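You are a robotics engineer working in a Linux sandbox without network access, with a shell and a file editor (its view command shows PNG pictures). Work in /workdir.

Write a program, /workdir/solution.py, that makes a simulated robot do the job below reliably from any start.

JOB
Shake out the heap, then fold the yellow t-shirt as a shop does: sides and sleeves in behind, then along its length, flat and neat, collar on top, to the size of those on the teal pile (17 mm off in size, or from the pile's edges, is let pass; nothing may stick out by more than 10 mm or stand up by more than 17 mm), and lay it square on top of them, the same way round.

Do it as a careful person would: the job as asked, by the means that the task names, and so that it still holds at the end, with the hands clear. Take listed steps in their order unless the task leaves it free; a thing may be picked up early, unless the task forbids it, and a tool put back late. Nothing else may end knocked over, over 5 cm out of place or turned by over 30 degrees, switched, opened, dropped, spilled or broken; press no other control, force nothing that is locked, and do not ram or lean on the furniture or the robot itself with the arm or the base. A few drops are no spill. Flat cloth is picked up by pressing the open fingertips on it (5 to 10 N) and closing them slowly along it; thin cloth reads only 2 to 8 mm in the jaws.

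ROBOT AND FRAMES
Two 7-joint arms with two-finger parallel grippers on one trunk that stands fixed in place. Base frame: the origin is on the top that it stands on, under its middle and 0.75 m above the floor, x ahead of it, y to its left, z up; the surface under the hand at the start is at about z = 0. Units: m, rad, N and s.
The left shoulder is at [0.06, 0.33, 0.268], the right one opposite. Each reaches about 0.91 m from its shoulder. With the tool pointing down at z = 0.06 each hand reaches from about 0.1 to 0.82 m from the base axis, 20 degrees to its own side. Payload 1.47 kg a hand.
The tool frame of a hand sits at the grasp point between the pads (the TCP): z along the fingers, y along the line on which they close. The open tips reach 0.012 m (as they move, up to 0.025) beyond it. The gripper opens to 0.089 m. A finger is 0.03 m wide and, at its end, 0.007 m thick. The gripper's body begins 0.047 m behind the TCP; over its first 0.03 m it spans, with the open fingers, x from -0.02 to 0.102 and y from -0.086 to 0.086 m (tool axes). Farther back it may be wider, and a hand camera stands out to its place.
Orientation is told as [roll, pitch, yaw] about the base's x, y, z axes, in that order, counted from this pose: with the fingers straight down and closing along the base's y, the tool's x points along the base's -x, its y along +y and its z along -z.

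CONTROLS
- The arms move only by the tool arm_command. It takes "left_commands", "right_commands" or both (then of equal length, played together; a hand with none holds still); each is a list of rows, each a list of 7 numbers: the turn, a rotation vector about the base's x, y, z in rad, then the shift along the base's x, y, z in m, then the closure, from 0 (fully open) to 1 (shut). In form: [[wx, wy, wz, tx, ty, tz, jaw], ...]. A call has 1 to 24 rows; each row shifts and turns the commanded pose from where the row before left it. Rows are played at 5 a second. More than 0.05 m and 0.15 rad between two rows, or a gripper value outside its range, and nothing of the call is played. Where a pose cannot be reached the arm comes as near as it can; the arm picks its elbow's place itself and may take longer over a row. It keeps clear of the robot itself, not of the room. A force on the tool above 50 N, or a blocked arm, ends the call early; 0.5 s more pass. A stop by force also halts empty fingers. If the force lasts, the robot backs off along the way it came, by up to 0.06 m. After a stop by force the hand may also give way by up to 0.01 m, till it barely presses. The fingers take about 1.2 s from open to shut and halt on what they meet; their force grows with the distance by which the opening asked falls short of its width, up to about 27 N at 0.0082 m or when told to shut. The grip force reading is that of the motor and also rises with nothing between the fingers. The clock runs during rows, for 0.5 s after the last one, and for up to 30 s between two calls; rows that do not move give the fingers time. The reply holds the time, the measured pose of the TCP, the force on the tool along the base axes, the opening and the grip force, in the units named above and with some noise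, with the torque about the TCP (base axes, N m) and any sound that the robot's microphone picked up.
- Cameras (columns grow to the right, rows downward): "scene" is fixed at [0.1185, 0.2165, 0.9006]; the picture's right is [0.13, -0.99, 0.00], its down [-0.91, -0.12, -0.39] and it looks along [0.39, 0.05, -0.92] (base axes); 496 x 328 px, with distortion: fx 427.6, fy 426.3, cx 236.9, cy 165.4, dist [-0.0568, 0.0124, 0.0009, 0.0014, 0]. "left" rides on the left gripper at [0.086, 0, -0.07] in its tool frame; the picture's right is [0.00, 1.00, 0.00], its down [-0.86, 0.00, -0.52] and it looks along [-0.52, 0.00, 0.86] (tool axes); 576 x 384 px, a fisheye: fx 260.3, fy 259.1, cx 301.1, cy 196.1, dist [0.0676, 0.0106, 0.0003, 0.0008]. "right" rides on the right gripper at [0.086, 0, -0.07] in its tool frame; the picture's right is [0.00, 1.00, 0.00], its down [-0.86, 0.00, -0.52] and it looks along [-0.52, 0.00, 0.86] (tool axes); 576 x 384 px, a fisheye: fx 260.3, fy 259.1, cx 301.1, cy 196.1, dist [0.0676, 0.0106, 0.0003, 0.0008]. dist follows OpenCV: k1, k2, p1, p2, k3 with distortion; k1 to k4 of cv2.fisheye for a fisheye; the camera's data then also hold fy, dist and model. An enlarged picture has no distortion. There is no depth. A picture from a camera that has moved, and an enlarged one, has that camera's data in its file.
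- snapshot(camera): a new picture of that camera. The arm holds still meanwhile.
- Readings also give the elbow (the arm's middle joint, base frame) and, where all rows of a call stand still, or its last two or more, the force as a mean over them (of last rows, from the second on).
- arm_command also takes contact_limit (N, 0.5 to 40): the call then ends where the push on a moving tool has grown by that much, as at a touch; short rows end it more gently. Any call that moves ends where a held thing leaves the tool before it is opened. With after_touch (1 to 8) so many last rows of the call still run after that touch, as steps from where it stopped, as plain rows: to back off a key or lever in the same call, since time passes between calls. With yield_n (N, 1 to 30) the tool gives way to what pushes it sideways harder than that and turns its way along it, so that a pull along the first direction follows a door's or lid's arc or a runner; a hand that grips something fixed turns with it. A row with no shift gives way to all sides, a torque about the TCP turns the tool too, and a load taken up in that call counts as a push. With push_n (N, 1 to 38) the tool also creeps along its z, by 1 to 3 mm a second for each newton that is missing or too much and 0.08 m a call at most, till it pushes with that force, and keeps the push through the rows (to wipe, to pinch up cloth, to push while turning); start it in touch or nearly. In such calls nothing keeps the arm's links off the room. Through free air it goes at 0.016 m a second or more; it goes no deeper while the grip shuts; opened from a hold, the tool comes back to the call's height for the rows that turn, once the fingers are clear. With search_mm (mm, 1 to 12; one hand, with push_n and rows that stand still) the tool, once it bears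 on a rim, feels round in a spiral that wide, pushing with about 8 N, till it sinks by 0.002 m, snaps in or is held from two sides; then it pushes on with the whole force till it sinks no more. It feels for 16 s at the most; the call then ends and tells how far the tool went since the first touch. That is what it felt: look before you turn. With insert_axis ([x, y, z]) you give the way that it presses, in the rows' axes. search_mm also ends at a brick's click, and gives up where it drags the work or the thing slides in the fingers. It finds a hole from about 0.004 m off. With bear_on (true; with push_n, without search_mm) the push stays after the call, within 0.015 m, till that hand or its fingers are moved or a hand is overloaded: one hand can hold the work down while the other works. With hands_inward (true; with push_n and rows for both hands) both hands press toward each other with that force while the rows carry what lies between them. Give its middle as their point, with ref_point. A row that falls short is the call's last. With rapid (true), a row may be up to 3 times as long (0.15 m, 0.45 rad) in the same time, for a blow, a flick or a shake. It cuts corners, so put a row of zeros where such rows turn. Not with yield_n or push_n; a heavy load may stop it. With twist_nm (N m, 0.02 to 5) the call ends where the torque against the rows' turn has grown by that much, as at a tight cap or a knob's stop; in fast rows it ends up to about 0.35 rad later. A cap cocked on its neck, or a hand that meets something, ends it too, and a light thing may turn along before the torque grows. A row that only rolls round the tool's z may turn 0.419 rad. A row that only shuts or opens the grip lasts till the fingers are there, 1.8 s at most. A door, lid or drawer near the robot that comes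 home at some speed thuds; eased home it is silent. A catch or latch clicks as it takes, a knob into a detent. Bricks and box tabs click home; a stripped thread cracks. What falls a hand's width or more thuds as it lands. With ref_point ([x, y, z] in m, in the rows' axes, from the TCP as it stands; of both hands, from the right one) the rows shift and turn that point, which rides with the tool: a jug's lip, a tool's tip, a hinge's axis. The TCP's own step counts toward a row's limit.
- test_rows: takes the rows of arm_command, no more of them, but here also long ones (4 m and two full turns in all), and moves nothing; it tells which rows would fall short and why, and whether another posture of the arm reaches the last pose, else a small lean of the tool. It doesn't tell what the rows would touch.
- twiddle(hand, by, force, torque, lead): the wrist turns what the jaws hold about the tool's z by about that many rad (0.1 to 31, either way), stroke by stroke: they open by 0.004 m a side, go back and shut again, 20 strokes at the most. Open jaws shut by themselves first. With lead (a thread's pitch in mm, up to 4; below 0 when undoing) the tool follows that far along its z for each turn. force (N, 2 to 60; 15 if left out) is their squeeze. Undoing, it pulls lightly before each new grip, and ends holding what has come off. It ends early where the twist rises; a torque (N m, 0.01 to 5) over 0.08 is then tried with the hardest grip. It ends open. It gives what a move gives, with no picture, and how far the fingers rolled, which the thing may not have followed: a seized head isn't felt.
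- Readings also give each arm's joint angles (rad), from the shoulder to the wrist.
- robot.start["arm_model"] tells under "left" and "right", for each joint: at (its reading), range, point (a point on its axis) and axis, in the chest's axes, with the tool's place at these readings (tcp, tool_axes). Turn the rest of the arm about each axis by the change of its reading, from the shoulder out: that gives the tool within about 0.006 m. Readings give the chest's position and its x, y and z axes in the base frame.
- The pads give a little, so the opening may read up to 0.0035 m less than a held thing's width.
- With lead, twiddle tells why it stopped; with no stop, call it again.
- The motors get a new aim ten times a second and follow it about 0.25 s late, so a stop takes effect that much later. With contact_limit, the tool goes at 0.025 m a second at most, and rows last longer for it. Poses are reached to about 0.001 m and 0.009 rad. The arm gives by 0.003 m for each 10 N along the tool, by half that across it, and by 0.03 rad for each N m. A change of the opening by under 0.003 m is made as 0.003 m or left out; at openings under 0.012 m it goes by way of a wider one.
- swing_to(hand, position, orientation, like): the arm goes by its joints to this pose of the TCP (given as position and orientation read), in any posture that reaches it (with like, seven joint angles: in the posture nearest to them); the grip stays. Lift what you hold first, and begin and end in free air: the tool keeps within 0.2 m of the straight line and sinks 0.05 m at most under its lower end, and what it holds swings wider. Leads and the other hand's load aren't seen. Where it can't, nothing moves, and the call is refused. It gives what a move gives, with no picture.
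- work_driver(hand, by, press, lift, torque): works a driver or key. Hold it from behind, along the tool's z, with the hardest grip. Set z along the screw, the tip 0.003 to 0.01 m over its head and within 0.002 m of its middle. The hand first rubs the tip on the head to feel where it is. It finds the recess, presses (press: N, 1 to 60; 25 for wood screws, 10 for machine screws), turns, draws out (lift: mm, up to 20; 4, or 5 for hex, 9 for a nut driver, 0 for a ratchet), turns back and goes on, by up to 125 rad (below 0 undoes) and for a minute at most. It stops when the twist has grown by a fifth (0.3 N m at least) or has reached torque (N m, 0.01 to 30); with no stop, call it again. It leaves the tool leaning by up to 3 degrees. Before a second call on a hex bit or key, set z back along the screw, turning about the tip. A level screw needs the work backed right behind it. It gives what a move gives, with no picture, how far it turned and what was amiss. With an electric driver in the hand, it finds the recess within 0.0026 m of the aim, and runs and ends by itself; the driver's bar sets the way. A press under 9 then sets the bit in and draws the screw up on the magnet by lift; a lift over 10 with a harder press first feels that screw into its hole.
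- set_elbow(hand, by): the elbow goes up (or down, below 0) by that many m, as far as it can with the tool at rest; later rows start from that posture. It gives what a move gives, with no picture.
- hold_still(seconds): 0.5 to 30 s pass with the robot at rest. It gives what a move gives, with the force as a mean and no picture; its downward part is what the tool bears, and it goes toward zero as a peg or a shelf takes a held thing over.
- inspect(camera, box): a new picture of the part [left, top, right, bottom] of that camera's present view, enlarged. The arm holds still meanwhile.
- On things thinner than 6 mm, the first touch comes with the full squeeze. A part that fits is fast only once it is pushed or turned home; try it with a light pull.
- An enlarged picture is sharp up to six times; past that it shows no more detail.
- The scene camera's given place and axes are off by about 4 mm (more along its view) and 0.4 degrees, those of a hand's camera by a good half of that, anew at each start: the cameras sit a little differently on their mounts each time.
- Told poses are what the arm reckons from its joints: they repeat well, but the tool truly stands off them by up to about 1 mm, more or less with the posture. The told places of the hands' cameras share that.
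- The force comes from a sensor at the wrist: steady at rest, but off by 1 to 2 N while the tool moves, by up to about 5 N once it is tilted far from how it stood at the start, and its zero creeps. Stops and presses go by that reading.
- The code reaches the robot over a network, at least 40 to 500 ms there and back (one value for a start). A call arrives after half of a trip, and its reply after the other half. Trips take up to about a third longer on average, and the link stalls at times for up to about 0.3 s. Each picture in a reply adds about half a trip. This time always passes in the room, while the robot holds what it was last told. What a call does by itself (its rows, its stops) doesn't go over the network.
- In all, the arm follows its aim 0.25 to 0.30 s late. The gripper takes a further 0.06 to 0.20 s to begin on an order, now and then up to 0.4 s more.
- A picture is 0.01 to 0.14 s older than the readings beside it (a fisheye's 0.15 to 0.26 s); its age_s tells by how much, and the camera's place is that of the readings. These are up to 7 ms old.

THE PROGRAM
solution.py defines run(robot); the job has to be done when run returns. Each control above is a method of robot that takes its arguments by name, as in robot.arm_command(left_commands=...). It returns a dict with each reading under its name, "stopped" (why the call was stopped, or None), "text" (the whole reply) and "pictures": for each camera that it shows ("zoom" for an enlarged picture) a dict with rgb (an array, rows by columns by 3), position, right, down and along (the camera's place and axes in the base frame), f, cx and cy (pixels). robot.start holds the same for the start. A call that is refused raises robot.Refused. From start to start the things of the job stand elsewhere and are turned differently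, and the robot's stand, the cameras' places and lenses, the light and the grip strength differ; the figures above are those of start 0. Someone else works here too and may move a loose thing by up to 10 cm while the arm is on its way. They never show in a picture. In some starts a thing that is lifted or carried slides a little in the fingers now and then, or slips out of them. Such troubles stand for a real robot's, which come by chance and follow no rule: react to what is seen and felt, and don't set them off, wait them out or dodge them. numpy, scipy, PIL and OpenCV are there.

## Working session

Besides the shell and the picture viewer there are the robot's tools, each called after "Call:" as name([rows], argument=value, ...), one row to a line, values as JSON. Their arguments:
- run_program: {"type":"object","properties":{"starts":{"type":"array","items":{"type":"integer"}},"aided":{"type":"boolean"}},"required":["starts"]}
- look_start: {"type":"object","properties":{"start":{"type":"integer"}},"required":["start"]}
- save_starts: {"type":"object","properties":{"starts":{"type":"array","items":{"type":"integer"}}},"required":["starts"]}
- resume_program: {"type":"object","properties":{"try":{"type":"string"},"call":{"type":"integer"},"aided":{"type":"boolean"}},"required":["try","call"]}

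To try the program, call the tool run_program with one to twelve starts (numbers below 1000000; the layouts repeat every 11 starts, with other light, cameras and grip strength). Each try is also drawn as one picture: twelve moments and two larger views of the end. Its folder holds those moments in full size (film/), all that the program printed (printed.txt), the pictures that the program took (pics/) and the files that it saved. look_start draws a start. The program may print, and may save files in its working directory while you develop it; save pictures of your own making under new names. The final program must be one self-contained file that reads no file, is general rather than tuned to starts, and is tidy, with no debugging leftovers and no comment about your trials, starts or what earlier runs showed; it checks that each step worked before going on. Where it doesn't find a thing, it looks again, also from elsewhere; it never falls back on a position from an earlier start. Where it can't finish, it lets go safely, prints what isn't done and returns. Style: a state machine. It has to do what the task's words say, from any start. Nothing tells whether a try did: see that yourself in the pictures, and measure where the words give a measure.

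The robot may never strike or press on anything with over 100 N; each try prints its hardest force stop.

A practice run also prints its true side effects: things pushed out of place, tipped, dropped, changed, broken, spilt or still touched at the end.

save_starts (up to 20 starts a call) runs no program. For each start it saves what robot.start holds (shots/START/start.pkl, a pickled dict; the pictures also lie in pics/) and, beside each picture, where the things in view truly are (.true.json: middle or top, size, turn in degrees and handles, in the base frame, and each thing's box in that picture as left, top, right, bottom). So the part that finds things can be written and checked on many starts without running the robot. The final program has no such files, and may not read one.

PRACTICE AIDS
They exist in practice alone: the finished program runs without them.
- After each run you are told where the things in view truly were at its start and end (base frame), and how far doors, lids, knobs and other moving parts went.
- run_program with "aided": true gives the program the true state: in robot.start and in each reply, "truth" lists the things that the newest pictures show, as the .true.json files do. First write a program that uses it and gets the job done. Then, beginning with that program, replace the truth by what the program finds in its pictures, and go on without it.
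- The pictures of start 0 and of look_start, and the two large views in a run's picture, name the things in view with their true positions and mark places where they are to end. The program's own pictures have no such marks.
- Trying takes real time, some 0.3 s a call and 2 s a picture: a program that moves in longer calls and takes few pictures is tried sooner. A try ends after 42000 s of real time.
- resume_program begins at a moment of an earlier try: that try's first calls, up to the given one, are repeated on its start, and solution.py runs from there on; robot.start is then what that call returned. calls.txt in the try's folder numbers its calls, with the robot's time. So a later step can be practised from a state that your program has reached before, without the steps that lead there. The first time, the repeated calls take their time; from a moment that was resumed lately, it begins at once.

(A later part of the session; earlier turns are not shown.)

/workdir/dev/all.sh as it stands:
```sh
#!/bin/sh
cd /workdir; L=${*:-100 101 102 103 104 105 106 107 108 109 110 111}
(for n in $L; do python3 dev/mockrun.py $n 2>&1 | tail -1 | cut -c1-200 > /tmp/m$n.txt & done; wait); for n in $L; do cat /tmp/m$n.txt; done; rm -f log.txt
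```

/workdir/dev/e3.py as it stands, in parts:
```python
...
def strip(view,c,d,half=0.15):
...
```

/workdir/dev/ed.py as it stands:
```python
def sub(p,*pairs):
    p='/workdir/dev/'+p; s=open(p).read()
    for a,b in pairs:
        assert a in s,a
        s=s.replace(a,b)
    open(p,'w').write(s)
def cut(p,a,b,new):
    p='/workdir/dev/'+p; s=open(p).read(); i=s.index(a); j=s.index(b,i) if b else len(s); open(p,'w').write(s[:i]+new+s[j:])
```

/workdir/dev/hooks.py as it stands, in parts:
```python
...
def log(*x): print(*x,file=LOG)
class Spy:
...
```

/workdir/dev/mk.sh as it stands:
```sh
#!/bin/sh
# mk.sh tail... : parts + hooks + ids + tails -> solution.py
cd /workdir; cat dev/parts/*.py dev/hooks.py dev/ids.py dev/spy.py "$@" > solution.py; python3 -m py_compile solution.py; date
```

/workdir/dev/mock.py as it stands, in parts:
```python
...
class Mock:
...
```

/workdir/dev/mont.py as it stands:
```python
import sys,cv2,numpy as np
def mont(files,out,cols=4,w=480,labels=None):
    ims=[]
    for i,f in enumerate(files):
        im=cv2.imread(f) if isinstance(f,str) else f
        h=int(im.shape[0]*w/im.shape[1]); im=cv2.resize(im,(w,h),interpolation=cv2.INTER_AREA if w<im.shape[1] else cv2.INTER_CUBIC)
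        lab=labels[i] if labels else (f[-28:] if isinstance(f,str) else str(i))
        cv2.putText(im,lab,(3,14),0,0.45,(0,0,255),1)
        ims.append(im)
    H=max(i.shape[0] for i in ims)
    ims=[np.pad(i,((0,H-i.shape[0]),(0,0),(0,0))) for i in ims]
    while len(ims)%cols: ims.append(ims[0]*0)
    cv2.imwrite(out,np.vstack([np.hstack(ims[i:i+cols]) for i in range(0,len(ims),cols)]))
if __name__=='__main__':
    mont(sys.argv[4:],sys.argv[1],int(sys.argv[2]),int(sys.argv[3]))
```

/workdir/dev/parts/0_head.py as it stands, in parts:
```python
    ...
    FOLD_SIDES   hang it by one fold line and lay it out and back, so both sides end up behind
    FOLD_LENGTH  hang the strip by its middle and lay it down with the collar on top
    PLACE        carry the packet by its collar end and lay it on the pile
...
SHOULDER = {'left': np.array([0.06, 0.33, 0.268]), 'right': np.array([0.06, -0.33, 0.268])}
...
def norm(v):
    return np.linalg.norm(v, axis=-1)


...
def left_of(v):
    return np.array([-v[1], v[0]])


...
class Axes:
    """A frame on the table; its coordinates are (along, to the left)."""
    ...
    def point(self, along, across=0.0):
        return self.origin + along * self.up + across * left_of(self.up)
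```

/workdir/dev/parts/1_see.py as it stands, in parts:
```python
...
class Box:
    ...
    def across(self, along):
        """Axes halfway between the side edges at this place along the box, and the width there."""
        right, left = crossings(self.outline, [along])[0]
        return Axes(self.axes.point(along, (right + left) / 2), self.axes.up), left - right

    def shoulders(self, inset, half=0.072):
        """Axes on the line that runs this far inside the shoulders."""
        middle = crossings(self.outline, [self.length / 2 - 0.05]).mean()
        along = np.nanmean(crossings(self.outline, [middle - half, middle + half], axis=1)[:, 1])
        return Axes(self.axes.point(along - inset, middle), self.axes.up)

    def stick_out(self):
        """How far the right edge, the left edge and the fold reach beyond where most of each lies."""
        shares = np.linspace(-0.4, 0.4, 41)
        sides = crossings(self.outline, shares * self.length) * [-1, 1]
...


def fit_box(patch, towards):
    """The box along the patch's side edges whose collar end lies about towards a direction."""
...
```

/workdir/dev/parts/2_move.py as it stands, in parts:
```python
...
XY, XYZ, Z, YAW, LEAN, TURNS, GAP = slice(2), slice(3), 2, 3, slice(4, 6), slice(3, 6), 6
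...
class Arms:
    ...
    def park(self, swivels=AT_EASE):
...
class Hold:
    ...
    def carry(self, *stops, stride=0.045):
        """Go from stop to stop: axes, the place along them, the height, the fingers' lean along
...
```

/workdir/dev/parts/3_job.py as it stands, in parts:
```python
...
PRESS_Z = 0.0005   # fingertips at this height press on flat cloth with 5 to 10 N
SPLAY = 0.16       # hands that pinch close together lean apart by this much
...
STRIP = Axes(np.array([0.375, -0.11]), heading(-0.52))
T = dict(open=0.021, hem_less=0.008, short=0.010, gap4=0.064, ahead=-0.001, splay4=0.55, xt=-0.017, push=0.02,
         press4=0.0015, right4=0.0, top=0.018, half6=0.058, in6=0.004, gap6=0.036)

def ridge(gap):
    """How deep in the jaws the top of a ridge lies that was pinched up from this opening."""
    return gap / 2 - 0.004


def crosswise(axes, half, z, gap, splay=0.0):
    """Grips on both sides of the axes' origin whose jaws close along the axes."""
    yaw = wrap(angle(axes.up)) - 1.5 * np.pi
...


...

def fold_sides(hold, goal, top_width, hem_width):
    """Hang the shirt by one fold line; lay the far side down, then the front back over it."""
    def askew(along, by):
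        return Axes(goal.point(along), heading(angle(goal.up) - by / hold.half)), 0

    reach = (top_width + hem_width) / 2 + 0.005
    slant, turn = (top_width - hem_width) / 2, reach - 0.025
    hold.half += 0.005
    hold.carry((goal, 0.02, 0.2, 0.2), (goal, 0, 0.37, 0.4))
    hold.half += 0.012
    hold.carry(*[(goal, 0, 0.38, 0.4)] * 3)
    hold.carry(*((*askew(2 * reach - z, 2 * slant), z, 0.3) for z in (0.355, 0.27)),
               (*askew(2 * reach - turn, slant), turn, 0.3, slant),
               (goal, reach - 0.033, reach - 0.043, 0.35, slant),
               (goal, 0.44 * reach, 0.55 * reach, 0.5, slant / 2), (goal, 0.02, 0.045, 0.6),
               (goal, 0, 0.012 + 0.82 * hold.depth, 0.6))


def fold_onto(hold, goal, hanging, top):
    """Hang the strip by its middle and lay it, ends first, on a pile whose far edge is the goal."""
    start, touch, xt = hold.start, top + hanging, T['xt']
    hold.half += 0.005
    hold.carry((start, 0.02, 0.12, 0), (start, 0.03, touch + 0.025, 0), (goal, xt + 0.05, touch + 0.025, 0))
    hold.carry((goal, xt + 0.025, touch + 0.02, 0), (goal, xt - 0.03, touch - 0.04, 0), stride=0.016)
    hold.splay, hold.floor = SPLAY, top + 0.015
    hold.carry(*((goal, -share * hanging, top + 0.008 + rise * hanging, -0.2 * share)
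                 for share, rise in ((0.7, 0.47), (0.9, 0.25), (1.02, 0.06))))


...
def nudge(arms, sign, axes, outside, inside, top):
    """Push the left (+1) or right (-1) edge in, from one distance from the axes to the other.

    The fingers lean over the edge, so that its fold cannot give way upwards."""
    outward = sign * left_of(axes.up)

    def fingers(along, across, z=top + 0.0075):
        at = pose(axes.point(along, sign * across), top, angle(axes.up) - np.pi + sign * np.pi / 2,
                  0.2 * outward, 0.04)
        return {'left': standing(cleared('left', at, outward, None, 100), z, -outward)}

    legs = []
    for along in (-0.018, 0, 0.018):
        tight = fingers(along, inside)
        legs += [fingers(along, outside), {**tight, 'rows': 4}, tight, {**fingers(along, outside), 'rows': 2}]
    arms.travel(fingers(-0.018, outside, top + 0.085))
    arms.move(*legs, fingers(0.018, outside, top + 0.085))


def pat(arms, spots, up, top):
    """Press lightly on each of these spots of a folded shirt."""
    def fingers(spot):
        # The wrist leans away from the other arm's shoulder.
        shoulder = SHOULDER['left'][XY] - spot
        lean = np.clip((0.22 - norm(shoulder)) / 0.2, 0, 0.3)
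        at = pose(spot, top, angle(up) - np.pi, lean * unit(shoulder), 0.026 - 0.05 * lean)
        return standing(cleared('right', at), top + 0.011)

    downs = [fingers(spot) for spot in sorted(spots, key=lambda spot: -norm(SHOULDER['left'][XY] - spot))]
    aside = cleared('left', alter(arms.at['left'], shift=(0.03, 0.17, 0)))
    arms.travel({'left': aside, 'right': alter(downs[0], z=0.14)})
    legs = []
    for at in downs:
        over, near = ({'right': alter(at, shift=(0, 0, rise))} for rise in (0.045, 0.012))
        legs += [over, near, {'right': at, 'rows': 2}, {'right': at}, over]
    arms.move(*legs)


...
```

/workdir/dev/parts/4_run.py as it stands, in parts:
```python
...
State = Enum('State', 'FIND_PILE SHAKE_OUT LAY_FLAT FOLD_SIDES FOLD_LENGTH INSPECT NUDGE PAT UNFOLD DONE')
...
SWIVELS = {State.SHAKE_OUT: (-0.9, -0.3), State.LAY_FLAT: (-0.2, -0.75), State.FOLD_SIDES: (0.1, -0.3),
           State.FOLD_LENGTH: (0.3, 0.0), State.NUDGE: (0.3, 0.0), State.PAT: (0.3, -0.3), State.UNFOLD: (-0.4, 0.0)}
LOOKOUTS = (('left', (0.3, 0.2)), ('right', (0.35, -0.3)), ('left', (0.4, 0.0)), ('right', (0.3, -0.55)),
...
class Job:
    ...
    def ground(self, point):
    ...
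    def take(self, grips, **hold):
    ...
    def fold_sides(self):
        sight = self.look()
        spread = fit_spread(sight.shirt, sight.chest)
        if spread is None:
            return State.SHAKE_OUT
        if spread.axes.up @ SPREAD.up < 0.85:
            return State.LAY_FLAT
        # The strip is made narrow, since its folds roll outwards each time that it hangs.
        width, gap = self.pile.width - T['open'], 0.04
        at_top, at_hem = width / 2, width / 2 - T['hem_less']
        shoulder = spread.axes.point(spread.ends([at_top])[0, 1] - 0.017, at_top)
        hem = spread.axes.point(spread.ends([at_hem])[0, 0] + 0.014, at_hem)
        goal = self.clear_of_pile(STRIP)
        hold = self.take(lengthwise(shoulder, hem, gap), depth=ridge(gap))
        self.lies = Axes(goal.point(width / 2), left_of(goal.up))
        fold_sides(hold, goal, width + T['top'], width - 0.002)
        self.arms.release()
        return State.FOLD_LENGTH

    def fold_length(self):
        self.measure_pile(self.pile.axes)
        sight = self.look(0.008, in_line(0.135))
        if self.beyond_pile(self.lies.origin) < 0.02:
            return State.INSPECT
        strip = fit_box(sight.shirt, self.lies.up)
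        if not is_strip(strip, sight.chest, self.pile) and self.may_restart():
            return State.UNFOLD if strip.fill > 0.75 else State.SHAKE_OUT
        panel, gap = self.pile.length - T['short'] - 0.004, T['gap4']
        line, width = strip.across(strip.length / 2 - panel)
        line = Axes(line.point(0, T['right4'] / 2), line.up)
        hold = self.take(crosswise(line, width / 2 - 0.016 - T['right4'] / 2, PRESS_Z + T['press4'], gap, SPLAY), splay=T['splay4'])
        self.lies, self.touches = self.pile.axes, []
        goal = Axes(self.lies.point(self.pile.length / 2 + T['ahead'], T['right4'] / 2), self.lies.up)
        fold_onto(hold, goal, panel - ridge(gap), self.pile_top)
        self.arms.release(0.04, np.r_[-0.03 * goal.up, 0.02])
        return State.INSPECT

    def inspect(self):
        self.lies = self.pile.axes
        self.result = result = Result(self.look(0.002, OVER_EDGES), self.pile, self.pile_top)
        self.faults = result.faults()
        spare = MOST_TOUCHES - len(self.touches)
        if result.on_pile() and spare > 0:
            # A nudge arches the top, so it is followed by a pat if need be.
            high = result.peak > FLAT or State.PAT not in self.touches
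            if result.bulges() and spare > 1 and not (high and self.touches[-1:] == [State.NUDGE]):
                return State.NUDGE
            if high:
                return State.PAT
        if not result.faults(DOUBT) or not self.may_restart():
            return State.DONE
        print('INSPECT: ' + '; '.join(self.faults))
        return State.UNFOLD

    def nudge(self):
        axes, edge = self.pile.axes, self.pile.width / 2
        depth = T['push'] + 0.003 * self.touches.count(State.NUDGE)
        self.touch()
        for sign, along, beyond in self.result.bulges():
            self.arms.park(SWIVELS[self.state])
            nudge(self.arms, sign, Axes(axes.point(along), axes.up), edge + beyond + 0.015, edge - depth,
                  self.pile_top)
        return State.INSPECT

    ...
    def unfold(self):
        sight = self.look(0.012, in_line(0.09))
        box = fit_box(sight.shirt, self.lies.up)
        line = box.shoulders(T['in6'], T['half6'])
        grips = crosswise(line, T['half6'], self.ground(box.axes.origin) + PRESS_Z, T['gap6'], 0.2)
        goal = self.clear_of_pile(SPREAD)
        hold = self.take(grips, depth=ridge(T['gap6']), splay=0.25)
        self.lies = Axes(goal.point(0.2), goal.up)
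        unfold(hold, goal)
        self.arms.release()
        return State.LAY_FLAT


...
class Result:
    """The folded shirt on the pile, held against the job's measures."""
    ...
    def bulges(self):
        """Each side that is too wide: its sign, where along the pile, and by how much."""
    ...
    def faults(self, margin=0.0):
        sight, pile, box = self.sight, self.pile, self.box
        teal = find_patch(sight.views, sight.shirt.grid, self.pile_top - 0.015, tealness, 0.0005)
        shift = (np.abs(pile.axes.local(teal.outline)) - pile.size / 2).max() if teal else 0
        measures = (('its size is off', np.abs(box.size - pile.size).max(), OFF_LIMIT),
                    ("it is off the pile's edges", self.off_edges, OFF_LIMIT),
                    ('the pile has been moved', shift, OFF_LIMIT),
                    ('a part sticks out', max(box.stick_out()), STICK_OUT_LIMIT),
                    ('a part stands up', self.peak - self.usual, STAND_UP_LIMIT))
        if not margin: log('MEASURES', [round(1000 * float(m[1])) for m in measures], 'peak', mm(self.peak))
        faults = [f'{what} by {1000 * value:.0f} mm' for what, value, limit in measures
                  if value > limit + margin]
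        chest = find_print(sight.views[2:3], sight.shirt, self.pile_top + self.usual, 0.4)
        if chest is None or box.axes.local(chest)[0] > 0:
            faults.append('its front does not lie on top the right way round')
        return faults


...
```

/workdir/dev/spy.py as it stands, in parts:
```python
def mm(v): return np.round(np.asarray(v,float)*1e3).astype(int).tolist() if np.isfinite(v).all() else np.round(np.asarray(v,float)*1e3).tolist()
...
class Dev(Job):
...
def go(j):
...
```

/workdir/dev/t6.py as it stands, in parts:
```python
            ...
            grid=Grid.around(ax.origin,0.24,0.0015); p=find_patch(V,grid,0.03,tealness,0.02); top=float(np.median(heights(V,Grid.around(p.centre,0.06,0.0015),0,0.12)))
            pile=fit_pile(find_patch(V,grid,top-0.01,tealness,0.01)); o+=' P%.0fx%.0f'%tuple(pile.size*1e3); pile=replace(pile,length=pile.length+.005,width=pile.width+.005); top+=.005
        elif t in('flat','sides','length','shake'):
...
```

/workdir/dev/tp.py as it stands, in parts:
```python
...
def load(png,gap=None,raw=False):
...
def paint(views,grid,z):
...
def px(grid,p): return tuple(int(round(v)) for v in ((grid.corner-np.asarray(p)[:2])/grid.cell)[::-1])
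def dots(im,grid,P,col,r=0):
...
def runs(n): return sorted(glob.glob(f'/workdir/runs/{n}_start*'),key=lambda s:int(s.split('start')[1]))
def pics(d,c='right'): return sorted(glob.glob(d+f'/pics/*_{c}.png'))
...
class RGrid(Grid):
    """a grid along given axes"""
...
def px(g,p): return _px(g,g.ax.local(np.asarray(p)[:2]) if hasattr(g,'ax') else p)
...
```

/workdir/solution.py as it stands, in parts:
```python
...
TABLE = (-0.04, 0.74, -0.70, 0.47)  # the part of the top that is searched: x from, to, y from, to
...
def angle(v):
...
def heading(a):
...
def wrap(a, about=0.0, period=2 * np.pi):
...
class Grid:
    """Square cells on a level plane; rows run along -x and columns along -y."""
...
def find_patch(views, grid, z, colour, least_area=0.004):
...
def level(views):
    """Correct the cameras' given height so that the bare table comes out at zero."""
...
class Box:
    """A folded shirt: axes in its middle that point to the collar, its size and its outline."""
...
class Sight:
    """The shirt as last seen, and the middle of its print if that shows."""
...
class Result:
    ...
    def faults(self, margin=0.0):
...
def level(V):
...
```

View /workdir/view/a.png

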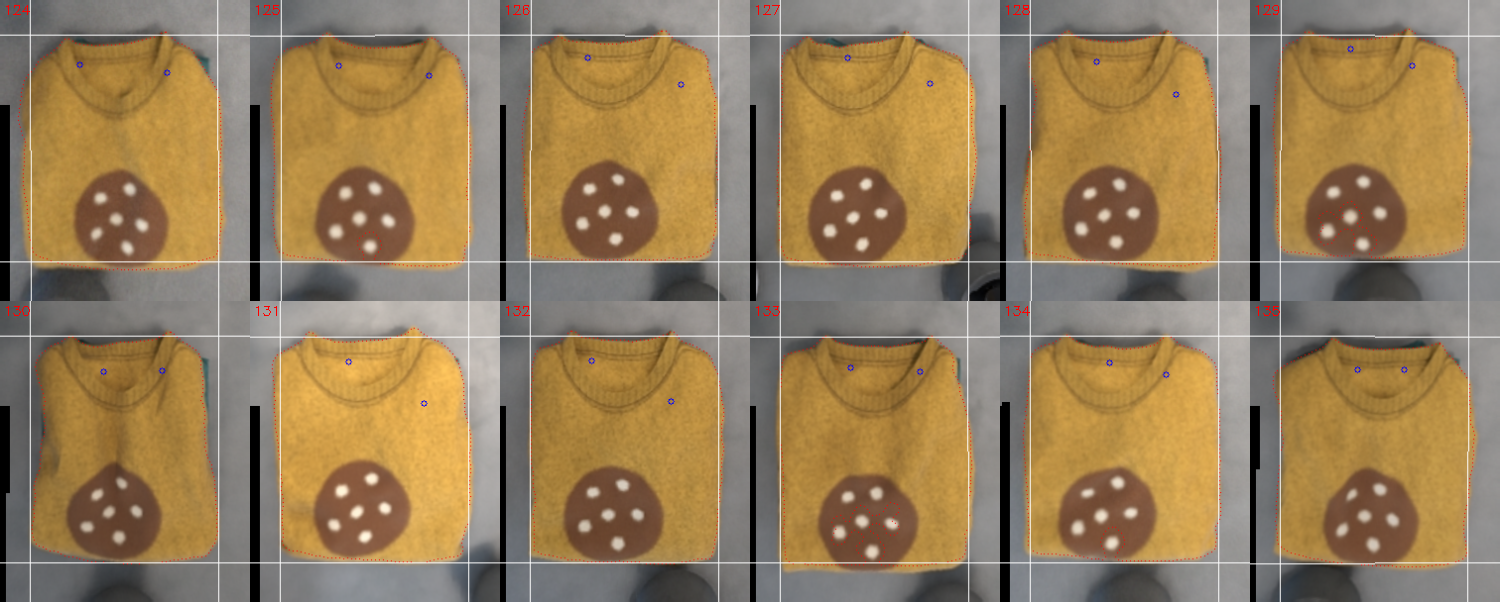

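```bash
cd /workdir/dev; mkdir -p bak029; cp parts/* bak029/; cat > /tmp/e.py <<'E'
import sys; sys.path.insert(0,'/workdir/dev')
from ed import *
cut('parts/0_head.py',"    FOLD_LENGTH  hang","    UNFOLD ","""    FOLD_LENGTH  hang the strip by its middle and lay it on the pile with the collar on top
    INSPECT      measure the result against the pile
    NUDGE        push in a side that has spread too far
    PAT          press down what stands up
""")
cut('parts/3_job.py',"T = dict(","def ridge","\n\n")
sub('parts/3_job.py',
("start, touch, xt = hold.start, top + hanging, T['xt']","start, touch = hold.start, top + hanging"),
("""    hold.carry((start, 0.02, 0.12, 0), (start, 0.03, touch + 0.025, 0), (goal, xt + 0.05, touch + 0.025, 0))
    hold.carry((goal, xt + 0.025, touch + 0.02, 0), (goal, xt - 0.03, touch - 0.04, 0), stride=0.016)
""","""    hold.carry((start, 0.02, 0.12, 0), (start, 0.03, touch + 0.025, 0), (goal, 0.033, touch + 0.025, 0))
    hold.carry((goal, 0.008, touch + 0.02, 0), (goal, -0.047, touch - 0.04, 0), stride=0.016)
"""),
("""        tight = fingers(along, inside)
        legs += [fingers(along, outside), {**tight, 'rows': 4}, tight, {**fingers(along, outside), 'rows': 2}]
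""","""        loose, tight = fingers(along, outside), fingers(along, inside)
        legs += [loose, {**tight, 'rows': 4}, tight, {**loose, 'rows': 2}]
"""),
("""    downs = [fingers(spot) for spot in sorted(spots, key=lambda spot: -norm(SHOULDER['left'][XY] - spot))]
""","""    spots = sorted(spots, key=lambda spot: -norm(SHOULDER['left'][XY] - spot))
    downs = [fingers(spot) for spot in spots]
"""))
cut('parts/4_run.py',"        # The strip is made narrow","        shoulder = spread","""        # The strip is made narrow, most of all at the hem, since its folds roll outwards as it hangs.
        top_width, hem_width, gap = self.pile.width - 0.008, self.pile.width - 0.028, 0.04
        at_top, at_hem = top_width / 2 - 0.007, hem_width / 2 - 0.006
""")
sub('parts/4_run.py',
("self.lies = Axes(goal.point(width / 2), left_of(goal.up))","self.lies = Axes(goal.point(at_top), left_of(goal.up))"),
("fold_sides(hold, goal, width + T['top'], width - 0.002)","fold_sides(hold, goal, top_width, hem_width)"),
("T['push'] + 0.003","0.02 + 0.003"),
("box.shoulders(T['in6'], T['half6'])","box.shoulders(0.004, half)"),
("crosswise(line, T['half6'], self.ground(box.axes.origin) + PRESS_Z, T['gap6'], 0.2)","crosswise(line, half, self.ground(box.axes.origin) + PRESS_Z, gap, 0.2)"),
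("ridge(T['gap6'])","ridge(gap)"),
("        box = fit_box(sight.shirt, self.lies.up)\n        line","        box, half, gap = fit_box(sight.shirt, self.lies.up), 0.058, 0.036\n        line"),
("        if not margin: log('MEASURES', [round(1000 * float(m[1])) for m in measures], 'peak', mm(self.peak))\n",""),
("""            if high:
                return State.PAT
""","""            if high and self.touches[-2:] != [State.PAT] * 2:
                return State.PAT
"""),
("""           State.FOLD_LENGTH: (0.3, 0.0), State.NUDGE: (0.3, 0.0), State.PAT: (0.3, -0.3), State.UNFOLD: (-0.4, 0.0)}""",
"""           State.PAT: (0.3, -0.3), State.UNFOLD: (-0.4, 0.0)}"""),
("""        for sign, along, beyond in self.result.bulges():
            self.arms.park(SWIVELS[self.state])
""","""        for sign, along, beyond in self.result.bulges():
            self.arms.park()
"""))
cut('parts/4_run.py',"        panel, gap = self.pile.length","        fold_onto(hold","""        panel, gap = self.pile.length - 0.014, 0.064
        line, width = strip.across(strip.length / 2 - panel)
        # The right fold is the looser one, so it is pinched farther in.
        line = Axes(line.point(0, 0.002), line.up)
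        hold = self.take(crosswise(line, width / 2 - 0.018, PRESS_Z + 0.0015, gap, SPLAY), splay=0.55)
        self.lies, self.touches = self.pile.axes, []
        goal = Axes(self.lies.point(self.pile.length / 2 - 0.001), self.lies.up)
""")
sub('parts/1_see.py',("def shoulders(self, inset, half=0.072):","def shoulders(self, inset, half):"))
E
python3 /tmp/e.py; cat parts/*.py > /tmp/f.py; grep -n "T\['\|log(" /tmp/f.py; awk 'length>110{print FILENAME": "FNR": "length}' parts/*.py; python3 -m pyflakes /tmp/f.py 2>&1 | head; cat >> hooks.py <<'E'
_faults=Result.faults
def _f(r,margin=0.0):
    if not margin: log('MEASURES',mm([np.abs(r.box.size-r.pile.size).max(),r.off_edges,0,max(r.box.stick_out()),r.peak-r.usual]),'peak',mm(r.peak))
    return _faults(r,margin)
Result.faults=_f
E
cat > m12.py <<'E'


def run(robot):
    go(Dev(Spy(robot)))
E
cd ..; sh dev/mk.sh dev/m12.py; sh dev/all.sh 124 125 126 127 128 129 130 131 132 133 134 135
```

```text
269:        grey = np.log(view.rgb @ np.float32([0.4, 0.5, 0.1]) + 8)
python3.13: No module named pyflakes
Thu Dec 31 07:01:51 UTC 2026
124 463 sw 0.069
125 471 sw 0.066
126 627 sw 0.064
127 473 sw 0.065
128 355 sw 0.066
129 884 sw 0.067
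130 426 sw 0.065
131 622 sw 0.067
132 345 sw 0.067
133 480 sw 0.071
134 772 sw 0.066
135 446 sw 0.076
```

```bash
cd /workdir; cat > dev/final.sh <<'E'
#!/bin/sh
cd /workdir; cat dev/parts/*.py > solution.py; python3 -m py_compile solution.py; wc -l solution.py; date
E
sh dev/final.sh; cp solution.py dev/final_v1.py; cat > dev/fin2.py <<'E'
"""fin2.py RUN [starts]: last inspection of a log-free run, against the true pile"""
from tp import *
ims=[];lab=[]
for d in runs(sys.argv[1]):
    n=int(d.split('start')[1])
    if sys.argv[2:] and str(n) not in sys.argv[2:]: continue
    th=[t for c in('scene','left','right') for t in json.load(open(f'/workdir/shots/{n%11}/pics/000_{c}.true.json'))['things'] if t['name'].startswith('folded') and t['centre'][2]>0.02][0]
    ax=Axes(np.array(th['centre'][:2]),heading(np.radians(th['yaw']+90))); V=[load(f,0.0888) for f in pics(d,'left')[-4:]]; level(V)
    P=find_patch(V,Grid(*TABLE),0.044,yellowness)
    try:
        R=Result(Sight(V,P,None),Box(ax,.229,.189,1,None),0.042); o=R.outline
        print(n,'%.0fx%.0f'%tuple(R.box.size*1e3),'edges',np.round(1e3*(np.r_[-o.min(0),o.max(0)]-[.1145,.0945]*2)).astype(int),'turn %.1f'%np.degrees(wrap(angle(R.box.axes.up)-angle(ax.up))),'out %.0f'%(1e3*max(R.box.stick_out())),'thick %.0f peak %.0f'%(R.usual*1e3,R.peak*1e3),R.faults())
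    except Exception as e: print(n,'no result',repr(e)[:60])
    g=RGrid(ax,0.15,0.125,0.001); im=paint(V[:1],g,0.052)
    if P: dots(im,g,P.outline[::2],(0,0,255))
    for s in(-1,1):
        cv2.line(im,px(g,ax.point(-.3,s*.0945)),px(g,ax.point(.3,s*.0945)),(255,255,255),1); cv2.line(im,px(g,ax.point(s*.1145,-.3)),px(g,ax.point(s*.1145,.3)),(255,255,255),1)
    ims.append(im); lab.append(str(n))
mont(ims,'/workdir/view/a.png',min(6,len(ims)),250 if len(ims)>4 else 360,lab)
E
python3 dev/fin2.py 029 124 125 131; cat > /tmp/sm.py <<'E'
import sys; sys.path.insert(0,'dev')
from mock import *
g={'__name__':'__main__'}; exec(open('solution.py').read(),g); m=Mock(124,False); g['run'](m); print(m.t)
E
python3 /tmp/sm.py 2>&1 | tail -4 | cut -c1-200
```

```text
1331 solution.py
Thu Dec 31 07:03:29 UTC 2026
124 239x203 edges [11  2  1 15] turn 3.4 out 4 thick 25 peak 31 []
125 237x201 edges [ 4  2 -1 12] turn 2.4 out 6 thick 23 peak 29 []
131 238x197 edges [-2  6 11  7] turn 4.2 out 4 thick 22 peak 33 []
FIND_PILE: nothing of that colour is in sight
FIND_PILE: nothing of that colour is in sight
Not done: the shirt is not folded and on the pile; it got as far as FIND_PILE
301.5999999999952
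```

Call:
run_program(starts=[300,301,302,303,304,305,306,307,308,309,310,311])

```text
start 300: the program ran to its end; ended at 271 s after 168 calls; force stops 0; side effects: none; picture: runs/030_start300/film.png
truly, at the start (base frame, m): yellow t-shirt middle [0.467, 0.27, 0.032], its own corners (two of the hem, then the upper outer ends) [[0.433, 0.342, 0.001], [0.468, 0.277, 0.001], [0.393, 0.187, 0.001], [0.518, 0.349, 0.001]], the middle of its top edge [0.477, 0.184, 0.005], 20% lying open; folded teal t-shirt middle [0.21, 0.049, 0.031], turned -60.0 degrees; folded teal t-shirt middle [0.214, 0.046, 0.01], turned -60.0 degrees; letter e tile middle [0.575, 0.241, 0.626], turned -90.0 degrees; letter e tile middle [0.575, 0.388, 0.626], turned -90.0 degrees
truly, at the end (base frame, m): yellow t-shirt middle [0.201, 0.042, 0.054], its own corners (two of the hem, then the upper outer ends) [[0.26, 0.106, 0.057], [0.295, 0.04, 0.049], [0.26, 0.021, 0.054], [0.27, 0.031, 0.06]], the middle of its top edge [0.295, 0.101, 0.043], 28% lying open; folded teal t-shirt middle [0.21, 0.049, 0.031], turned -60.0 degrees; folded teal t-shirt middle [0.214, 0.046, 0.01], turned -60.0 degrees; green tea towel middle [0.339, -0.809, 0.021], its own corners [[0.424, -0.912, 0.007], [0.305, -0.827, 0.001], [0.237, -0.726, 0.035], [0.452, -0.847, 0.018]], 19% lying open; letter e tile middle [0.575, 0.241, 0.626], turned -90.0 degrees
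The shirt lies folded on the pile.

start 301: the program ran to its end; ended at 361 s after 211 calls; force stops 0; side effects: none; picture: runs/030_start301/film.png
truly, at the start (base frame, m): yellow t-shirt middle [0.501, 0.291, 0.032], its own corners (two of the hem, then the upper outer ends) [[0.516, 0.369, 0.001], [0.506, 0.297, 0.001], [0.393, 0.267, 0.001], [0.589, 0.325, 0.001]], the middle of its top edge [0.459, 0.215, 0.005], 21% lying open; letter v tile middle [0.575, 0.192, 0.626], turned -90.0 degrees; folded teal t-shirt middle [0.234, 0.075, 0.031], turned -56.0 degrees; letter e tile middle [0.575, 0.241, 0.626], turned -90.0 degrees; folded teal t-shirt middle [0.238, 0.073, 0.01], turned -56.0 degrees; letter a tile middle [0.575, 0.339, 0.626], turned -90.0 degrees; letter m tile middle [0.575, 0.29, 0.626], turned -90.0 degrees; letter tray middle [0.625, 0.29, 0.614], turned -90.0 degrees; letter i tile middle [0.625, 0.29, 0.626], turned -90.0 degrees
truly, at the end (base frame, m): yellow t-shirt middle [0.229, 0.07, 0.054], its own corners (two of the hem, then the upper outer ends) [[0.294, 0.154, 0.044], [0.321, 0.076, 0.048], [0.267, 0.086, 0.049], [0.285, 0.065, 0.065]], the middle of its top edge [0.321, 0.137, 0.043], 29% lying open; folded teal t-shirt middle [0.234, 0.075, 0.031], turned -56.0 degrees; folded teal t-shirt middle [0.238, 0.073, 0.01], turned -56.0 degrees; letter v tile middle [0.575, 0.192, 0.626], turned -90.0 degrees; green tea towel middle [0.339, -0.809, 0.021], its own corners [[0.424, -0.912, 0.007], [0.305, -0.827, 0.001], [0.237, -0.726, 0.035], [0.452, -0.847, 0.018]], 19% lying open; letter e tile middle [0.575, 0.241, 0.626], turned -90.0 degrees
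The shirt lies folded on the pile.

start 302: the program ran to its end; ended at 299 s after 185 calls; force stops 0; side effects: none; picture: runs/030_start302/film.png
truly, at the start (base frame, m): yellow t-shirt middle [0.501, 0.26, 0.032], its own corners (two of the hem, then the upper outer ends) [[0.527, 0.335, 0.001], [0.507, 0.265, 0.001], [0.391, 0.251, 0.001], [0.593, 0.282, 0.001]], the middle of its top edge [0.449, 0.191, 0.005], 20% lying open; folded teal t-shirt middle [0.228, 0.081, 0.031], turned -90.0 degrees; folded teal t-shirt middle [0.233, 0.08, 0.01], turned -90.0 degrees
truly, at the end (base frame, m): yellow t-shirt middle [0.22, 0.081, 0.053], its own corners (two of the hem, then the upper outer ends) [[0.316, 0.107, 0.047], [0.313, 0.033, 0.051], [0.261, 0.087, 0.048], [0.278, 0.05, 0.063]], the middle of its top edge [0.33, 0.09, 0.043], 28% lying open; folded teal t-shirt middle [0.228, 0.081, 0.031], turned -90.0 degrees; folded teal t-shirt middle [0.233, 0.08, 0.01], turned -90.0 degrees; green tea towel middle [0.339, -0.809, 0.021], its own corners [[0.424, -0.912, 0.007], [0.305, -0.827, 0.001], [0.237, -0.726, 0.035], [0.452, -0.847, 0.018]], 19% lying open
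The shirt lies folded on the pile.

start 303: the program ran to its end; ended at 278 s after 169 calls; force stops 0; side effects: none; picture: runs/030_start303/film.png
truly, at the start (base frame, m): yellow t-shirt middle [0.441, 0.341, 0.032], its own corners (two of the hem, then the upper outer ends) [[0.449, 0.42, 0.001], [0.445, 0.347, 0.001], [0.335, 0.308, 0.001], [0.525, 0.383, 0.001]], the middle of its top edge [0.405, 0.262, 0.005], 21% lying open; folded teal t-shirt middle [0.199, 0.102, 0.031], turned -101.0 degrees; letter tray middle [0.575, 0.34, 0.614], turned -90.0 degrees; folded teal t-shirt middle [0.203, 0.093, 0.01], turned -101.0 degrees
truly, at the end (base frame, m): yellow t-shirt middle [0.185, 0.103, 0.054], its own corners (two of the hem, then the upper outer ends) [[0.277, 0.121, 0.056], [0.267, 0.038, 0.047], [0.225, 0.088, 0.048], [0.218, 0.059, 0.066]], the middle of its top edge [0.297, 0.085, 0.043], 28% lying open; folded teal t-shirt middle [0.199, 0.102, 0.031], turned -101.0 degrees; folded teal t-shirt middle [0.203, 0.093, 0.01], turned -101.0 degrees; green tea towel middle [0.289, -0.759, 0.021], its own corners [[0.374, -0.862, 0.007], [0.255, -0.777, 0.001], [0.187, -0.676, 0.035], [0.402, -0.797, 0.018]], 19% lying open
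The shirt lies folded on the pile.

start 304: the program ran to its end; ended at 308 s after 179 calls; force stops 0; side effects: none; picture: runs/030_start304/film.png
truly, at the start (base frame, m): yellow t-shirt middle [0.52, 0.322, 0.032], its own corners (two of the hem, then the upper outer ends) [[0.505, 0.4, 0.001], [0.522, 0.33, 0.001], [0.428, 0.261, 0.001], [0.589, 0.387, 0.001]], the middle of its top edge [0.508, 0.236, 0.005], 20% lying open; folded teal t-shirt middle [0.214, 0.094, 0.031], turned -76.0 degrees; folded teal t-shirt middle [0.219, 0.098, 0.01], turned -76.0 degrees; letter tray middle [0.625, 0.29, 0.614], turned -90.0 degrees
truly, at the end (base frame, m): yellow t-shirt middle [0.205, 0.093, 0.054], its own corners (two of the hem, then the upper outer ends) [[0.293, 0.151, 0.045], [0.287, 0.071, 0.044], [0.246, 0.097, 0.049], [0.267, 0.06, 0.066]], the middle of its top edge [0.313, 0.133, 0.043], 28% lying open; folded teal t-shirt middle [0.214, 0.094, 0.031], turned -76.0 degrees; folded teal t-shirt middle [0.219, 0.098, 0.01], turned -76.0 degrees; green tea towel middle [0.339, -0.809, 0.021], its own corners [[0.424, -0.912, 0.007], [0.305, -0.827, 0.001], [0.237, -0.726, 0.035], [0.452, -0.847, 0.018]], 19% lying open
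The shirt lies folded on the pile.

start 305: the program ran to its end; ended at 283 s after 183 calls; force stops 0; side effects: none; picture: runs/030_start305/film.png
truly, at the start (base frame, m): yellow t-shirt middle [0.46, 0.289, 0.032], its own corners (two of the hem, then the upper outer ends) [[0.453, 0.368, 0.001], [0.464, 0.296, 0.001], [0.363, 0.237, 0.001], [0.536, 0.346, 0.001]], the middle of its top edge [0.44, 0.205, 0.005], 21% lying open; folded teal t-shirt middle [0.2, 0.062, 0.031], turned -76.0 degrees; folded teal t-shirt middle [0.206, 0.066, 0.01], turned -76.0 degrees; letter tray middle [0.625, 0.29, 0.614], turned -90.0 degrees
truly, at the end (base frame, m): yellow t-shirt middle [0.189, 0.061, 0.053], its own corners (two of the hem, then the upper outer ends) [[0.275, 0.127, 0.046], [0.268, 0.051, 0.049], [0.228, 0.036, 0.051], [0.246, 0.028, 0.069]], the middle of its top edge [0.298, 0.098, 0.043], 28% lying open; folded teal t-shirt middle [0.2, 0.062, 0.031], turned -76.0 degrees; folded teal t-shirt middle [0.206, 0.066, 0.01], turned -76.0 degrees; green tea towel middle [0.338, -0.809, 0.021], its own corners [[0.424, -0.912, 0.007], [0.305, -0.827, 0.001], [0.236, -0.726, 0.035], [0.451, -0.847, 0.018]], 19% lying open
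The shirt lies folded on the pile.

start 306: the program ran to its end; ended at 412 s after 237 calls; force stops 0; side effects: none; picture: runs/030_start306/film.png
truly, at the start (base frame, m): yellow t-shirt middle [0.498, 0.285, 0.032], its own corners (two of the hem, then the upper outer ends) [[0.499, 0.364, 0.001], [0.502, 0.291, 0.001], [0.396, 0.242, 0.001], [0.578, 0.334, 0.001]], the middle of its top edge [0.47, 0.202, 0.005], 20% lying open; folded teal t-shirt middle [0.229, 0.044, 0.031], turned -79.0 degrees; folded teal t-shirt middle [0.235, 0.049, 0.01], turned -79.0 degrees
truly, at the end (base frame, m): yellow t-shirt middle [0.222, 0.041, 0.053], its own corners (two of the hem, then the upper outer ends) [[0.309, 0.081, 0.05], [0.314, 0.022, 0.049], [0.29, 0.04, 0.052], [0.266, 0.018, 0.062]], the middle of its top edge [0.329, 0.075, 0.043], 28% lying open; folded teal t-shirt middle [0.229, 0.044, 0.031], turned -79.0 degrees; folded teal t-shirt middle [0.235, 0.049, 0.01], turned -79.0 degrees; green tea towel middle [0.339, -0.809, 0.021], its own corners [[0.424, -0.912, 0.007], [0.305, -0.827, 0.001], [0.237, -0.726, 0.035], [0.452, -0.847, 0.018]], 19% lying open
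The shirt lies folded on the pile.

start 307: the program ran to its end; ended at 327 s after 180 calls; force stops 0; side effects: none; picture: runs/030_start307/film.png
truly, at the start (base frame, m): yellow t-shirt middle [0.51, 0.271, 0.032], its own corners (two of the hem, then the upper outer ends) [[0.51, 0.35, 0.001], [0.514, 0.277, 0.001], [0.409, 0.226, 0.001], [0.59, 0.322, 0.001]], the middle of its top edge [0.483, 0.188, 0.005], 21% lying open; folded teal t-shirt middle [0.258, 0.041, 0.031], turned -121.0 degrees; folded teal t-shirt middle [0.258, 0.042, 0.01], turned -121.0 degrees
truly, at the end (base frame, m): yellow t-shirt middle [0.251, 0.048, 0.053], its own corners (two of the hem, then the upper outer ends) [[0.342, 0.018, 0.048], [0.318, -0.036, 0.046], [0.299, 0.053, 0.056], [0.276, 0.006, 0.056]], the middle of its top edge [0.349, -0.001, 0.043], 27% lying open; folded teal t-shirt middle [0.258, 0.041, 0.031], turned -121.0 degrees; folded teal t-shirt middle [0.258, 0.042, 0.01], turned -121.0 degrees; green tea towel middle [0.339, -0.809, 0.021], its own corners [[0.424, -0.912, 0.007], [0.305, -0.827, 0.001], [0.237, -0.726, 0.035], [0.452, -0.847, 0.018]], 19% lying open
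The shirt lies folded on the pile.

start 308: the program ran to its end; ended at 299 s after 179 calls; force stops 0; side effects: none; picture: runs/030_start308/film.png
truly, at the start (base frame, m): yellow t-shirt middle [0.442, 0.292, 0.032], its own corners (two of the hem, then the upper outer ends) [[0.461, 0.369, 0.001], [0.447, 0.297, 0.001], [0.333, 0.274, 0.001], [0.532, 0.321, 0.001]], the middle of its top edge [0.395, 0.218, 0.005], 21% lying open; folded teal t-shirt middle [0.214, 0.06, 0.031], turned -91.0 degrees; folded teal t-shirt middle [0.218, 0.058, 0.01], turned -91.0 degrees; letter e tile middle [0.575, 0.241, 0.626], turned -90.0 degrees; letter tray middle [0.625, 0.29, 0.614], turned -90.0 degrees
truly, at the end (base frame, m): yellow t-shirt middle [0.201, 0.062, 0.055], its own corners (two of the hem, then the upper outer ends) [[0.299, 0.083, 0.053], [0.265, 0.007, 0.055], [0.239, 0.025, 0.05], [0.244, 0.012, 0.068]], the middle of its top edge [0.312, 0.07, 0.043], 28% lying open; folded teal t-shirt middle [0.214, 0.06, 0.031], turned -91.0 degrees; folded teal t-shirt middle [0.218, 0.058, 0.01], turned -91.0 degrees; green tea towel middle [0.339, -0.809, 0.021], its own corners [[0.424, -0.912, 0.007], [0.305, -0.827, 0.001], [0.237, -0.726, 0.035], [0.452, -0.847, 0.018]], 19% lying open; letter e tile middle [0.575, 0.241, 0.626], turned -90.0 degrees
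The shirt lies folded on the pile.

start 309: the program ran to its end; ended at 339 s after 188 calls; force stops 0; side effects: none; picture: runs/030_start309/film.png
truly, at the start (base frame, m): yellow t-shirt middle [0.497, 0.276, 0.032], its own corners (two of the hem, then the upper outer ends) [[0.49, 0.355, 0.001], [0.501, 0.283, 0.001], [0.4, 0.224, 0.001], [0.573, 0.334, 0.001]], the middle of its top edge [0.477, 0.192, 0.005], 21% lying open; folded teal t-shirt middle [0.2, 0.134, 0.031], turned -78.0 degrees; folded teal t-shirt middle [0.206, 0.139, 0.01], turned -78.0 degrees
truly, at the end (base frame, m): yellow t-shirt middle [0.187, 0.13, 0.054], its own corners (two of the hem, then the upper outer ends) [[0.275, 0.175, 0.052], [0.274, 0.113, 0.05], [0.228, 0.132, 0.052], [0.22, 0.127, 0.064]], the middle of its top edge [0.293, 0.157, 0.043], 28% lying open; folded teal t-shirt middle [0.2, 0.134, 0.031], turned -78.0 degrees; folded teal t-shirt middle [0.206, 0.139, 0.01], turned -78.0 degrees; green tea towel middle [0.339, -0.809, 0.021], its own corners [[0.424, -0.912, 0.007], [0.305, -0.827, 0.001], [0.237, -0.726, 0.035], [0.452, -0.847, 0.018]], 19% lying open
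The shirt lies folded on the pile.

start 310: the program ran to its end; ended at 563 s after 285 calls; force stops 0; side effects: none; picture: runs/030_start310/film.png
truly, at the start (base frame, m): yellow t-shirt middle [0.495, 0.302, 0.032], its own corners (two of the hem, then the upper outer ends) [[0.503, 0.38, 0.001], [0.499, 0.308, 0.001], [0.389, 0.269, 0.001], [0.58, 0.343, 0.001]], the middle of its top edge [0.459, 0.223, 0.005], 21% lying open; folded teal t-shirt middle [0.206, 0.067, 0.031], turned -76.0 degrees; folded teal t-shirt middle [0.212, 0.07, 0.01], turned -76.0 degrees
truly, at the end (base frame, m): yellow t-shirt middle [0.194, 0.064, 0.053], its own corners (two of the hem, then the upper outer ends) [[0.286, 0.132, 0.047], [0.293, 0.046, 0.049], [0.213, 0.083, 0.053], [0.236, 0.062, 0.059]], the middle of its top edge [0.302, 0.094, 0.043], 28% lying open; folded teal t-shirt middle [0.206, 0.067, 0.031], turned -76.0 degrees; folded teal t-shirt middle [0.212, 0.07, 0.01], turned -76.0 degrees; green tea towel middle [0.338, -0.809, 0.021], its own corners [[0.424, -0.912, 0.007], [0.305, -0.827, 0.001], [0.236, -0.726, 0.035], [0.451, -0.847, 0.018]], 19% lying open
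The shirt lies folded on the pile.

start 311: the program ran to its end; ended at 551 s after 303 calls; force stops 0; side effects: none; picture: runs/030_start311/film.png
truly, at the start (base frame, m): yellow t-shirt middle [0.467, 0.27, 0.032], its own corners (two of the hem, then the upper outer ends) [[0.433, 0.342, 0.001], [0.468, 0.277, 0.001], [0.393, 0.187, 0.001], [0.518, 0.349, 0.001]], the middle of its top edge [0.477, 0.184, 0.005], 20% lying open; folded teal t-shirt middle [0.21, 0.049, 0.031], turned -60.0 degrees; folded teal t-shirt middle [0.214, 0.046, 0.01], turned -60.0 degrees
truly, at the end (base frame, m): yellow t-shirt middle [0.205, 0.048, 0.053], its own corners (two of the hem, then the upper outer ends) [[0.274, 0.115, 0.055], [0.288, 0.043, 0.053], [0.24, 0.066, 0.049], [0.259, 0.06, 0.049]], the middle of its top edge [0.299, 0.115, 0.044], 29% lying open; folded teal t-shirt middle [0.21, 0.049, 0.031], turned -60.0 degrees; folded teal t-shirt middle [0.214, 0.046, 0.01], turned -60.0 degrees; green tea towel middle [0.339, -0.809, 0.021], its own corners [[0.424, -0.912, 0.007], [0.305, -0.827, 0.001], [0.237, -0.726, 0.035], [0.452, -0.847, 0.018]], 19% lying open
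The shirt lies folded on the pile.
```

```bash
cd /workdir; python3 dev/fin2.py 030
```

```text
300 236x194 edges [ 2  6 -1  4] turn 3.7 out 5 thick 23 peak 33 []
301 237x196 edges [0 6 3 3] turn 2.7 out 4 thick 23 peak 31 []
302 228x198 edges [-6  3  4  7] turn 3.0 out 4 thick 25 peak 32 []
303 233x194 edges [ 7  4 -6  6] turn 5.0 out 4 thick 24 peak 32 []
304 236x192 edges [-2  1  9 11] turn 5.6 out 3 thick 22 peak 34 []
305 237x190 edges [3 1 6 9] turn 6.2 out 3 thick 21 peak 33 []
306 230x198 edges [-1  7  2  2] turn -0.6 out 4 thick 22 peak 30 []
307 231x187 edges [  0 -10   2  13] turn 4.0 out 4 thick 23 peak 29 []
308 235x194 edges [ 2  0 -1  8] turn 3.3 out 4 thick 25 peak 37 []
309 231x197 edges [ 5 10 -2  0] turn 1.8 out 3 thick 26 peak 33 []
310 230x196 edges [ 5  3 -4  3] turn 1.1 out 5 thick 22 peak 30 []
311 233x200 edges [-7  5 10  6] turn 0.1 out 2 thick 22 peak 31 []
```

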